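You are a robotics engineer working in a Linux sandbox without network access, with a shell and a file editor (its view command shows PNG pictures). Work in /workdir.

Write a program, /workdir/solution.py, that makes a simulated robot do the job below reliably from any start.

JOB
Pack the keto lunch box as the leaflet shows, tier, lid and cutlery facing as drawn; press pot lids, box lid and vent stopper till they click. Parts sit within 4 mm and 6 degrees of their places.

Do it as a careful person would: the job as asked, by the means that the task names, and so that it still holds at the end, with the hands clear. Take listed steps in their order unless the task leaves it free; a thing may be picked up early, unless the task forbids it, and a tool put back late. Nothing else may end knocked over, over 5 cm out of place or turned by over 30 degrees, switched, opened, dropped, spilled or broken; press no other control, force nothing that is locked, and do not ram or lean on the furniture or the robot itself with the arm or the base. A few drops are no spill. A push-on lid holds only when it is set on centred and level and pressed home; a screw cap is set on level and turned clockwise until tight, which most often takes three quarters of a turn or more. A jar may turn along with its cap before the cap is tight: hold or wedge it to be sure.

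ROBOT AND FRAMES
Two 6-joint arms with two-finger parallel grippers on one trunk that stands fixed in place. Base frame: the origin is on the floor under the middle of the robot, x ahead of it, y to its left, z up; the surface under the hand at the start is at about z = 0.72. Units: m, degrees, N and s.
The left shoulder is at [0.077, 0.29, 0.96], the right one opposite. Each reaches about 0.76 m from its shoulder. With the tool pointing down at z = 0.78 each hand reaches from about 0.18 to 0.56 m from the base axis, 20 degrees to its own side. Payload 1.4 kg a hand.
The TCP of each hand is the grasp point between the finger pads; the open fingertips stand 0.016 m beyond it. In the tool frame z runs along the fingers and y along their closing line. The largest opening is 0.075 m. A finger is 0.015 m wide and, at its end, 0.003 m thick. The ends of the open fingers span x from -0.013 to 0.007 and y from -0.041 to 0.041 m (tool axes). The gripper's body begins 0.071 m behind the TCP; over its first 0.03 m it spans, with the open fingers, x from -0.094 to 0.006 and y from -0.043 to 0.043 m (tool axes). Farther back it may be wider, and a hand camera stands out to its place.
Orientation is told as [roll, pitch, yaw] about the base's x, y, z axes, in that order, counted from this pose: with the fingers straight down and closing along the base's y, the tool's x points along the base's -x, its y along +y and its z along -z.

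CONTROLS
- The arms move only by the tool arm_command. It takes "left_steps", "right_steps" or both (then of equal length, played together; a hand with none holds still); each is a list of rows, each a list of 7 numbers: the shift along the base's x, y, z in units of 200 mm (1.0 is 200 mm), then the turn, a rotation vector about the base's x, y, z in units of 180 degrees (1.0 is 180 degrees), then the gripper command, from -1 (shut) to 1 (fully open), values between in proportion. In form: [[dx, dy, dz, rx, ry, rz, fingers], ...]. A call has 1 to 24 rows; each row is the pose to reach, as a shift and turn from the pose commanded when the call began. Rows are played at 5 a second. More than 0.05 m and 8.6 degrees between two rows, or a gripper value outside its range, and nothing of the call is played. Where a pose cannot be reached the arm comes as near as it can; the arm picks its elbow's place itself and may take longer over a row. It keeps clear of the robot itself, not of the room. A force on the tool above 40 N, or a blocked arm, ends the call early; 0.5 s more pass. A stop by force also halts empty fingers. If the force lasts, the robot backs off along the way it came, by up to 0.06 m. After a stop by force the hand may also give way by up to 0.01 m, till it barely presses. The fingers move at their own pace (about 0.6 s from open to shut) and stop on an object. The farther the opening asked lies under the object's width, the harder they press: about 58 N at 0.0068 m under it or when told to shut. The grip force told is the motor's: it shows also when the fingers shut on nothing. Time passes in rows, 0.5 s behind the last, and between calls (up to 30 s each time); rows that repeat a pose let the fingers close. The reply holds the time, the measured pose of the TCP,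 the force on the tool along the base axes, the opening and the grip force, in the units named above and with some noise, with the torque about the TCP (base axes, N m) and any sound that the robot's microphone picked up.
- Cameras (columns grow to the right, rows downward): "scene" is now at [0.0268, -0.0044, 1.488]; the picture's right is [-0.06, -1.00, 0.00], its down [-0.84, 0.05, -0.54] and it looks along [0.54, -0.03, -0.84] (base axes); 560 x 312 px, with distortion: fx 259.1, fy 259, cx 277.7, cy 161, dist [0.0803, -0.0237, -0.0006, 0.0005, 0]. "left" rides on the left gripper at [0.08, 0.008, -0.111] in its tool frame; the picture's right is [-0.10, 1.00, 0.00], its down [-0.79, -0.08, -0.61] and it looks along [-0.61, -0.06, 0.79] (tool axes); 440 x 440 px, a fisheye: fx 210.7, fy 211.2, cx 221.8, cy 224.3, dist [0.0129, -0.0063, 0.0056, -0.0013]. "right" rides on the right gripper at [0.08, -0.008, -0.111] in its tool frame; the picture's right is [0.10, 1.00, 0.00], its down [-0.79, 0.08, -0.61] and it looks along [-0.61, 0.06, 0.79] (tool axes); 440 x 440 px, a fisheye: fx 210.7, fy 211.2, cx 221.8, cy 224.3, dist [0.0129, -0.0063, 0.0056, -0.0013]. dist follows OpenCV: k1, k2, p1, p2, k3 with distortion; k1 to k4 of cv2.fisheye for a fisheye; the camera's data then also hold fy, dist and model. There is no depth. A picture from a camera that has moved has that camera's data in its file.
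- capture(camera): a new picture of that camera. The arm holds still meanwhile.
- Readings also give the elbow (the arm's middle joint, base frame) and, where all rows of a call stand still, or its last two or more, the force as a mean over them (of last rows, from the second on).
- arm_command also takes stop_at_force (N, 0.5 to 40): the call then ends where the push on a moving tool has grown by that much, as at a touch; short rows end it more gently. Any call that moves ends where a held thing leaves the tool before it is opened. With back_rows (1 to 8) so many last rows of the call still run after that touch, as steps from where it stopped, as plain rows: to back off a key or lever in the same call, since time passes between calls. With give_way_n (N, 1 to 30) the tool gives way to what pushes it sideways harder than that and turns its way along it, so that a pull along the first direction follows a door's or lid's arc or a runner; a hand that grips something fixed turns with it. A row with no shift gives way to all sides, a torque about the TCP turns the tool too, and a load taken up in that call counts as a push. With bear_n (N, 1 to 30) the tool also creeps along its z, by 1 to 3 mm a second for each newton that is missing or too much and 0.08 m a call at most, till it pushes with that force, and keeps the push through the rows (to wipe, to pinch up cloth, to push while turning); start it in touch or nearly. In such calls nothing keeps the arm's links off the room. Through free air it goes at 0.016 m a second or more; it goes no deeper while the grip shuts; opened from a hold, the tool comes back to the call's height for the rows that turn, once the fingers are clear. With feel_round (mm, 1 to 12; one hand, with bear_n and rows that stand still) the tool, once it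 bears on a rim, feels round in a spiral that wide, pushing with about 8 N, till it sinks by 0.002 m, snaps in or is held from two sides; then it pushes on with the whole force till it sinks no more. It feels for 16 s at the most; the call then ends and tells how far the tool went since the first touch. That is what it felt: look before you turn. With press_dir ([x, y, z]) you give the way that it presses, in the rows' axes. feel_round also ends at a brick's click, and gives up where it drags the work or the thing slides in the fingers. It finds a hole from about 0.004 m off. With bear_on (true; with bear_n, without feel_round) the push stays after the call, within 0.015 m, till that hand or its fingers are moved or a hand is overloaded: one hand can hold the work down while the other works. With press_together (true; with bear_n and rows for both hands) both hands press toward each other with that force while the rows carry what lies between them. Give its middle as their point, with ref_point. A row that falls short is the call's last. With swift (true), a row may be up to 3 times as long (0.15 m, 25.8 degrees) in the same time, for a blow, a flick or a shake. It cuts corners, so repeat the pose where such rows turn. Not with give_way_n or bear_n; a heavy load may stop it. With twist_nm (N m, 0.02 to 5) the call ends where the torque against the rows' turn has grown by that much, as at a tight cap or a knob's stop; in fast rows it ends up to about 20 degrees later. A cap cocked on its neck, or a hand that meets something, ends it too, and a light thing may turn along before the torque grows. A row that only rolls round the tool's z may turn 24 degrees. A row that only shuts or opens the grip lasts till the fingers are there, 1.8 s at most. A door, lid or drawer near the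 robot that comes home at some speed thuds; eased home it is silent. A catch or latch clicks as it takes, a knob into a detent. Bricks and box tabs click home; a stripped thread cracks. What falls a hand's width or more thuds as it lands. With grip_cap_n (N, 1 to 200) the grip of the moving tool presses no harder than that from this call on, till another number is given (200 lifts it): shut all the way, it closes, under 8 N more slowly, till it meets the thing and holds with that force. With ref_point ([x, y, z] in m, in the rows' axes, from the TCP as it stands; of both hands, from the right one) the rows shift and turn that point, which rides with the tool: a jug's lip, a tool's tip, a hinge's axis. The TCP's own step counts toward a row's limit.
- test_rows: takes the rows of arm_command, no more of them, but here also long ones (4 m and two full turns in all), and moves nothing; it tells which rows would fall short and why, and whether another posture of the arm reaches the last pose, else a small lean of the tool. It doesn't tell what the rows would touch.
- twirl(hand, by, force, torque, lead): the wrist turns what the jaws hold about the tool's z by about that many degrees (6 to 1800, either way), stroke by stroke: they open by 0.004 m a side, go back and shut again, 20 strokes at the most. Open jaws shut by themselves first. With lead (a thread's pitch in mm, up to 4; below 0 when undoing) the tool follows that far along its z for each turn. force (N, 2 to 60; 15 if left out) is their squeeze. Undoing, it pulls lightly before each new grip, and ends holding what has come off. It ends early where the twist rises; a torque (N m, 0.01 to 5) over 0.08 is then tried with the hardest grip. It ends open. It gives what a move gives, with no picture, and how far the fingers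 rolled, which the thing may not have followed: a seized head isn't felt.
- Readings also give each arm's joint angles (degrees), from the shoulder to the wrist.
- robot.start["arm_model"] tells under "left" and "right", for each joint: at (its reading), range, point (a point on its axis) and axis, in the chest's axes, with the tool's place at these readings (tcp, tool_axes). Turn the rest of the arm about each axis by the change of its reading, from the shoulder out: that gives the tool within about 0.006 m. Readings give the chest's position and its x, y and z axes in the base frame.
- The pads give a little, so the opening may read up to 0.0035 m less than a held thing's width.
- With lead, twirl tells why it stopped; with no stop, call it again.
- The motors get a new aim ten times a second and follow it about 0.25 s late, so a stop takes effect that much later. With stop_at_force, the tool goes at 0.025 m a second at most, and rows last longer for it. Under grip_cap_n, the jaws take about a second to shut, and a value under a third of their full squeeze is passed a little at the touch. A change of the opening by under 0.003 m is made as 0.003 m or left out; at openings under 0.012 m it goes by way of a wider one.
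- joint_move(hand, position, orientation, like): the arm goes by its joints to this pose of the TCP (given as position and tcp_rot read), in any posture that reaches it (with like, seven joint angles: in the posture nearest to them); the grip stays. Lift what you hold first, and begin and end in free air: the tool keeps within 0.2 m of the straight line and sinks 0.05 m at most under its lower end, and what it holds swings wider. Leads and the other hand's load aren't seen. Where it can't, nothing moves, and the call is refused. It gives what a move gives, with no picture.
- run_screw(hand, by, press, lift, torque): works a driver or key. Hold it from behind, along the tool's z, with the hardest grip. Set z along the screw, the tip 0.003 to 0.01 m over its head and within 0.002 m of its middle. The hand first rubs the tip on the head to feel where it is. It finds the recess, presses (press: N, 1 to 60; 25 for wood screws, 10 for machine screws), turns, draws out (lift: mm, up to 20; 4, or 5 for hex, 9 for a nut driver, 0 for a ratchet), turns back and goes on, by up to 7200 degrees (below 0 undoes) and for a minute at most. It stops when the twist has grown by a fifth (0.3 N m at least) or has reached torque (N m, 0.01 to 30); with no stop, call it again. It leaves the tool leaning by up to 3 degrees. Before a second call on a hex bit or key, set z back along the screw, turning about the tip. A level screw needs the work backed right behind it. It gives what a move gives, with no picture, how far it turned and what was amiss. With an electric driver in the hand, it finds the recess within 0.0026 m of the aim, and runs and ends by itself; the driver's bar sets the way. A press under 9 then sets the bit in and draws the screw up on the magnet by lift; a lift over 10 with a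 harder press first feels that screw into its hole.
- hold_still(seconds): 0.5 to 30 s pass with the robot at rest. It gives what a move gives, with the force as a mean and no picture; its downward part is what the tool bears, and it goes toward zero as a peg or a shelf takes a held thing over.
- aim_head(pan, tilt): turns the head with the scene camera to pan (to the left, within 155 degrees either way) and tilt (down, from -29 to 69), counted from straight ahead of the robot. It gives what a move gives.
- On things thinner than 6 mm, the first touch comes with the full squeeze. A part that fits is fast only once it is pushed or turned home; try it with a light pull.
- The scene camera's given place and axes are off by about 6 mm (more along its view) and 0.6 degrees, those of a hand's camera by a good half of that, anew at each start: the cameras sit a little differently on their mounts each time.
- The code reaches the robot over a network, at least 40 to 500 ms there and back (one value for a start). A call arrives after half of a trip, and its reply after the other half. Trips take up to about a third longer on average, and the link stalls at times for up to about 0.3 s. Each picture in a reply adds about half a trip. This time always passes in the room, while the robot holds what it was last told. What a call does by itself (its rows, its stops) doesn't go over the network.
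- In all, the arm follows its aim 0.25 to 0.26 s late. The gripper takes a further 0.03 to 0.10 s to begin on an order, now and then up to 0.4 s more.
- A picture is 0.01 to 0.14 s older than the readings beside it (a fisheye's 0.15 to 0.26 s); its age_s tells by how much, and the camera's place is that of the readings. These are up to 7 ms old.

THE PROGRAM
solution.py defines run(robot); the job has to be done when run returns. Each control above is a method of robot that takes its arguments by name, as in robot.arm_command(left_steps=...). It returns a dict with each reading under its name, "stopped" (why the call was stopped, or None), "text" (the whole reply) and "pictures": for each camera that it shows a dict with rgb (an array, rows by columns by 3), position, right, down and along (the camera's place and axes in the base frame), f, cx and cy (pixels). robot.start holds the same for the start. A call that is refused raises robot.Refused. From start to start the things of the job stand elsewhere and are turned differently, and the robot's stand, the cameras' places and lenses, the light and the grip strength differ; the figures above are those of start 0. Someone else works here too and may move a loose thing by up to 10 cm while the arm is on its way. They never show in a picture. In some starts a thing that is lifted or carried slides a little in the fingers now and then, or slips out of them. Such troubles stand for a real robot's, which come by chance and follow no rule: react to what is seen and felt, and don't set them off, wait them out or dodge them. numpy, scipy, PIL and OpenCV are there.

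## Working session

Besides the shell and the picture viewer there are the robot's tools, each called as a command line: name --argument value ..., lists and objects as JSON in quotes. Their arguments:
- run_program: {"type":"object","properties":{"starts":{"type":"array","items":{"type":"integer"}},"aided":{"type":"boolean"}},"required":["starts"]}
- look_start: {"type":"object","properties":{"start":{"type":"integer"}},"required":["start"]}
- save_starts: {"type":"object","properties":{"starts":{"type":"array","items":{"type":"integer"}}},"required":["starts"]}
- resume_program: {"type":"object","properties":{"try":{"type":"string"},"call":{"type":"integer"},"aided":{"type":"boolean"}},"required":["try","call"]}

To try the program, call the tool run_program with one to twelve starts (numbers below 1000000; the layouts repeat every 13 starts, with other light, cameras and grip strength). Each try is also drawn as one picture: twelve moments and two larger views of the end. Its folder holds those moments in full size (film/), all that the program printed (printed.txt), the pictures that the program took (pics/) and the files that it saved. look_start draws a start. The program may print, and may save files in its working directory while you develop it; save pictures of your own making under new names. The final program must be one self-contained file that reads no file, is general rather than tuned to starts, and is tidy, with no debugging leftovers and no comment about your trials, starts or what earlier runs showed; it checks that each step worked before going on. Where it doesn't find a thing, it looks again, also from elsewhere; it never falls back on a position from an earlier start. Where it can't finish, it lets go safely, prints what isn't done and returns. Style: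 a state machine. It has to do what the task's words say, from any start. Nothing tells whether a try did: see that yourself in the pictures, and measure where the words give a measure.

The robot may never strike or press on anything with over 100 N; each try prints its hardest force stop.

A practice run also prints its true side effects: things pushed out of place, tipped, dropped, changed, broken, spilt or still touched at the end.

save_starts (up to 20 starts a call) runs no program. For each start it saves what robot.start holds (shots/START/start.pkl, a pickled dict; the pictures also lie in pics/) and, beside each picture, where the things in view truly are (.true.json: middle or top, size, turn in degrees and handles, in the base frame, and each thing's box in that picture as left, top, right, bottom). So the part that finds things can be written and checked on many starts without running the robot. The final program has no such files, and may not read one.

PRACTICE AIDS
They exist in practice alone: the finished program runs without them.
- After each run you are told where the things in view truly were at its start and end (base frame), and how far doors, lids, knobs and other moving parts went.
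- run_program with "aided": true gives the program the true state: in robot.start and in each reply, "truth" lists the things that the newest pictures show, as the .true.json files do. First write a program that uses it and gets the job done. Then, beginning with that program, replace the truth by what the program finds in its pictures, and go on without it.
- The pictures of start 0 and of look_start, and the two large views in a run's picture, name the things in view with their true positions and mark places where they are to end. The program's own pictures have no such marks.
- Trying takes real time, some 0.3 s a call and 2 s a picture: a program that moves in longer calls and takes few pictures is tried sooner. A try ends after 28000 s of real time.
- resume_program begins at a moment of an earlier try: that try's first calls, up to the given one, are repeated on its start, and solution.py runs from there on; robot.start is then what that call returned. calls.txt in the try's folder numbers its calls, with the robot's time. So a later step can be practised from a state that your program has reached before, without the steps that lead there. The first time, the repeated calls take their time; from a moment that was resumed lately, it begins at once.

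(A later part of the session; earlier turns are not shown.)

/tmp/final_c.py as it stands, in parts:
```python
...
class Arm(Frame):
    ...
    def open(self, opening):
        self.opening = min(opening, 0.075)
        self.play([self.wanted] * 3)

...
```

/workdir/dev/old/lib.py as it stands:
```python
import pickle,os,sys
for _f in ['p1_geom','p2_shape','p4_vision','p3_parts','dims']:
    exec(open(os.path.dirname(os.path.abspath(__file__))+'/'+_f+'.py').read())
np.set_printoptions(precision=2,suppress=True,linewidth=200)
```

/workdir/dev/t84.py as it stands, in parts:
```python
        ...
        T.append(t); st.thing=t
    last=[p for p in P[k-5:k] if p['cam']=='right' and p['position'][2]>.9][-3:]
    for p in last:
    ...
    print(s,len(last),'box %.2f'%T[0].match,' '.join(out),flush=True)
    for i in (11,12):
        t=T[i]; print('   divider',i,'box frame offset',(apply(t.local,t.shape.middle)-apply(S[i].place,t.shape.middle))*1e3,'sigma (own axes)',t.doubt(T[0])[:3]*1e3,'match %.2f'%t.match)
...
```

View /workdir/v/a.png

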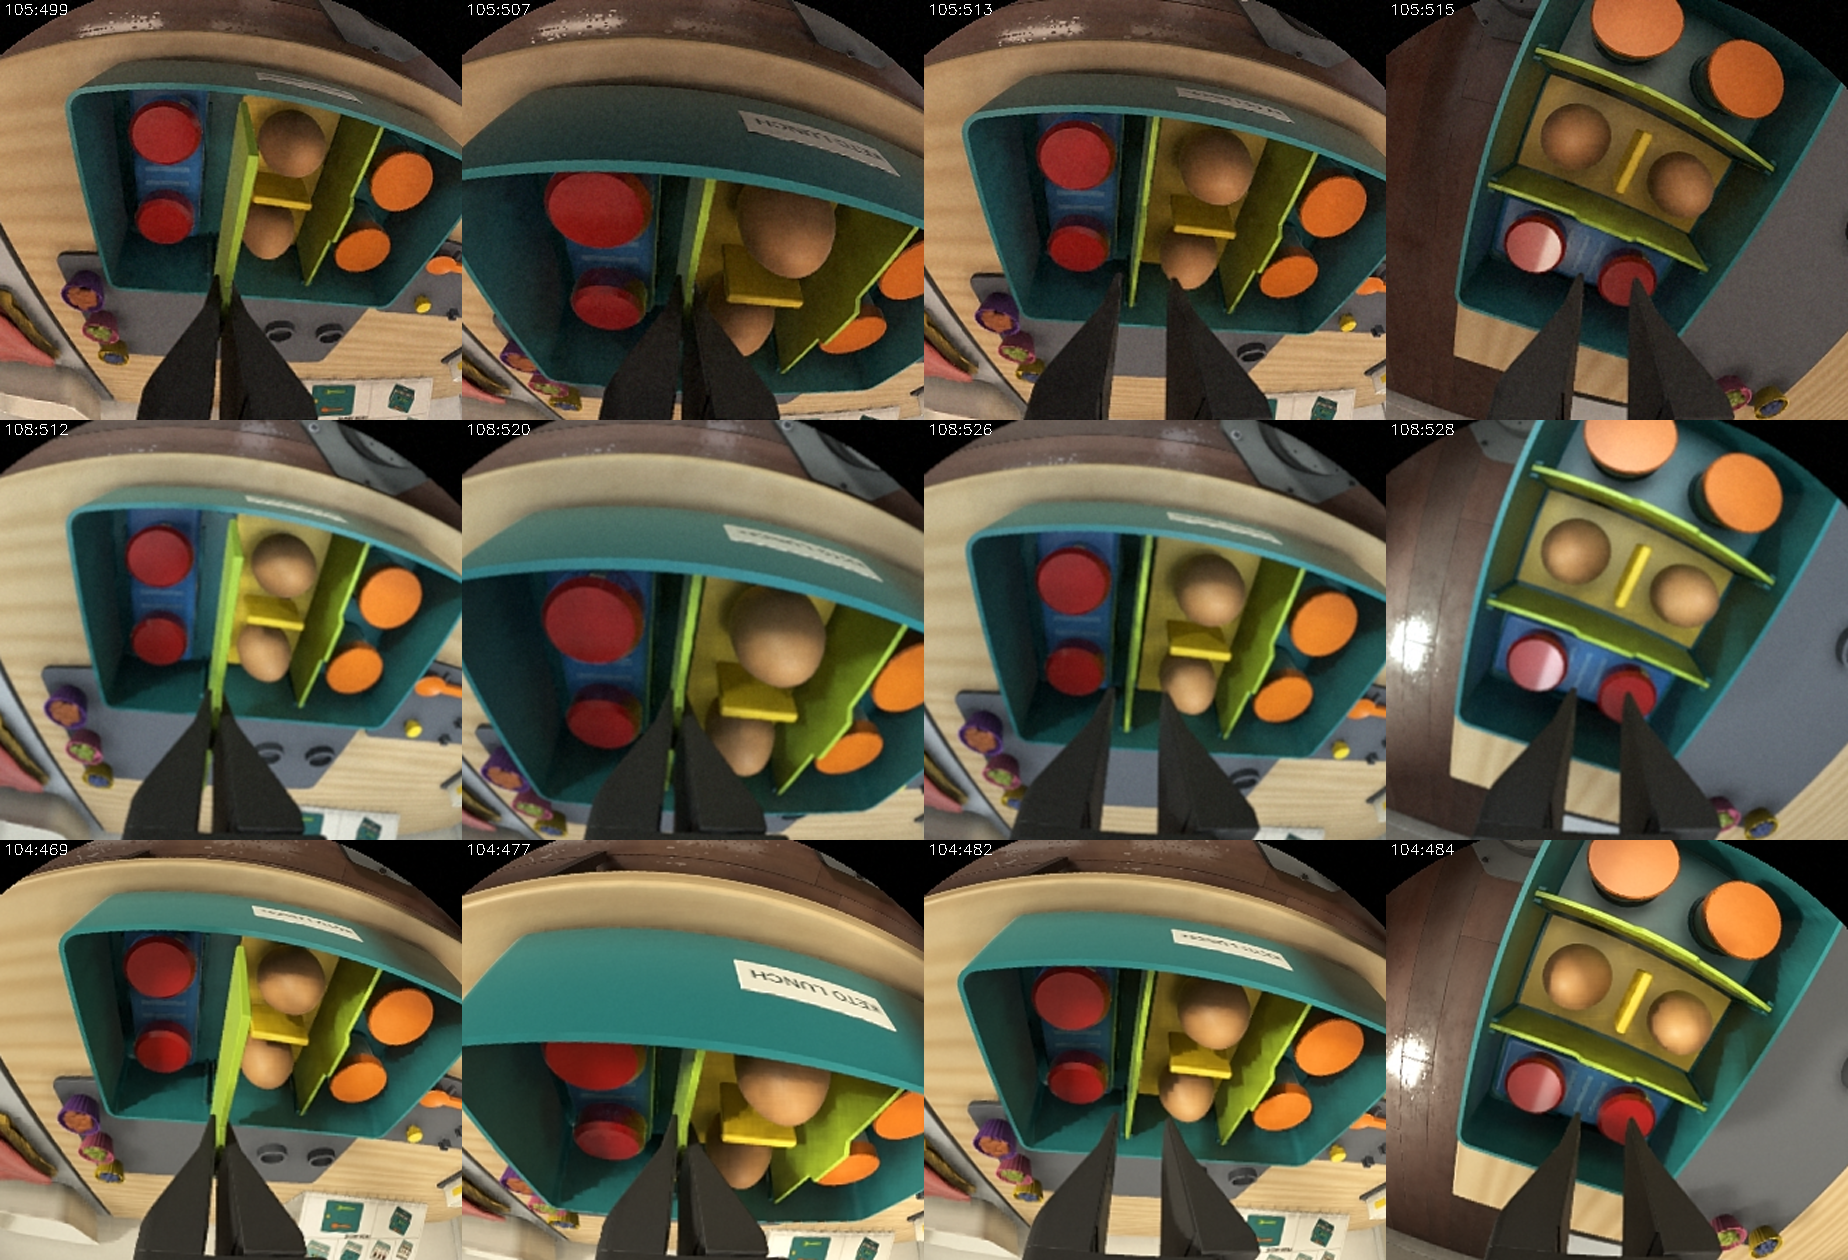

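```bash
cd /workdir/dev && python3 - <<'EOF'
s=open('t84.py').read()
s=s[:s.index("    for i in (11,12):")]
s=s.replace("last=[p for p in P[k-5:k] if p['cam']=='right' and p['position'][2]>.9][-3:]","last=[p for p in P[k-2:k] if p['cam']=='right' and p['position'][2]>.9]")
open('t84.py','w').write(s)
EOF
(timeout 250 python3 t84.py 98 99 100 101 102 103 > /tmp/m1.txt 2>&1 & timeout 250 python3 t84.py 104 105 106 107 108 109 > /tmp/m2.txt 2>&1; wait); cat /tmp/m1.txt /tmp/m2.txt; cd /workdir; cmp solution.py /tmp/final_c.py && cmp solution.py runs/034_start109/solution.py && echo "solution.py is the tested file"
```

```text
98 2 box 0.69 cra 0.9/0 icep 0.5/0 pot 1.3? pot 2.6? egg 2.8 egg 3.0 che 0.9 che 2.0 potl 0.5 potl 1.6 div 1.3/0? div 1.2/0?
99 2 box 0.56 cra 1.6/0 icep 0.5/0 pot 1.5? pot 2.2? egg 0.7 egg 0.4? che 0.5 che 0.8 potl 0.6 potl 0.9 div 1.9/0 div 1.3/0
100 2 box 0.68 cra 0.5/0 icep 1.4/0 pot 1.9? pot 1.7? egg 3.1 egg 0.1 che 0.8 che 2.3 potl 0.1 potl 0.8 div 0.7/0? div 0.9/0?
101 2 box 0.59 cra 1.3/0 icep 0.0/0? pot 0.9? pot 2.1 egg 0.9 egg 0.7? che 1.7 che 1.4 potl 0.3 potl 0.7 div 1.2/0 div 0.5/0
102 2 box 0.67 cra 0.6/0 icep 0.6/0 pot 1.1? pot 3.0? egg 2.6 egg 1.6 che 0.6 che 3.0 potl 0.3 potl 1.7 div 1.3/0? div 1.1/0
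103 2 box 0.61 cra 1.9/0 icep 0.7/3 pot 1.1? pot 2.4? egg 2.2 egg 0.5? che 0.6 che 2.9 potl 0.4 potl 1.0 div 1.8/0 div 0.4/0
104 2 box 0.63 cra 1.9/0 icep 1.3/3 pot 2.3? pot 2.3? egg 0.5 egg 0.2? che 0.4 che 2.1 potl 0.7 potl 0.8 div 2.1/0 div 2.1/0
105 2 box 0.66 cra 1.4/0 icep 2.9/0 pot 2.3? pot 2.6? egg 1.4 egg 0.6? che 0.7 che 0.7 potl 1.0 potl 0.9 div 1.8/0 div 1.1/0
106 2 box 0.71 cra 1.5/0 icep 0.3/0 pot 1.3? pot 2.5? egg 2.1 egg 0.1 che 1.7 che 2.4 potl 0.0 potl 0.8 div 0.5/0? div 1.7/0?
107 2 box 0.66 cra 1.4/0 icep 1.5/0 pot 1.6? pot 1.5? egg 0.7 egg 2.7 che 1.6 che 1.3 potl 0.3 potl 0.9 div 1.0/0? div 1.2/0
108 2 box 0.53 cra 1.9/0 icep 0.9/1 pot 1.2? pot 0.9? egg 3.4 egg 0.5? che 1.0 che 1.5 potl 0.3 potl 0.4 div 1.1/0 div 0.2/0
109 2 box 0.69 cra 2.0/0 icep 1.1/0? pot 1.7? pot 1.4? egg 3.2? egg 0.0? che 0.6 che 2.4 potl 0.1 potl 0.8 div 1.3/0? div 1.1/0?
solution.py is the tested file
```

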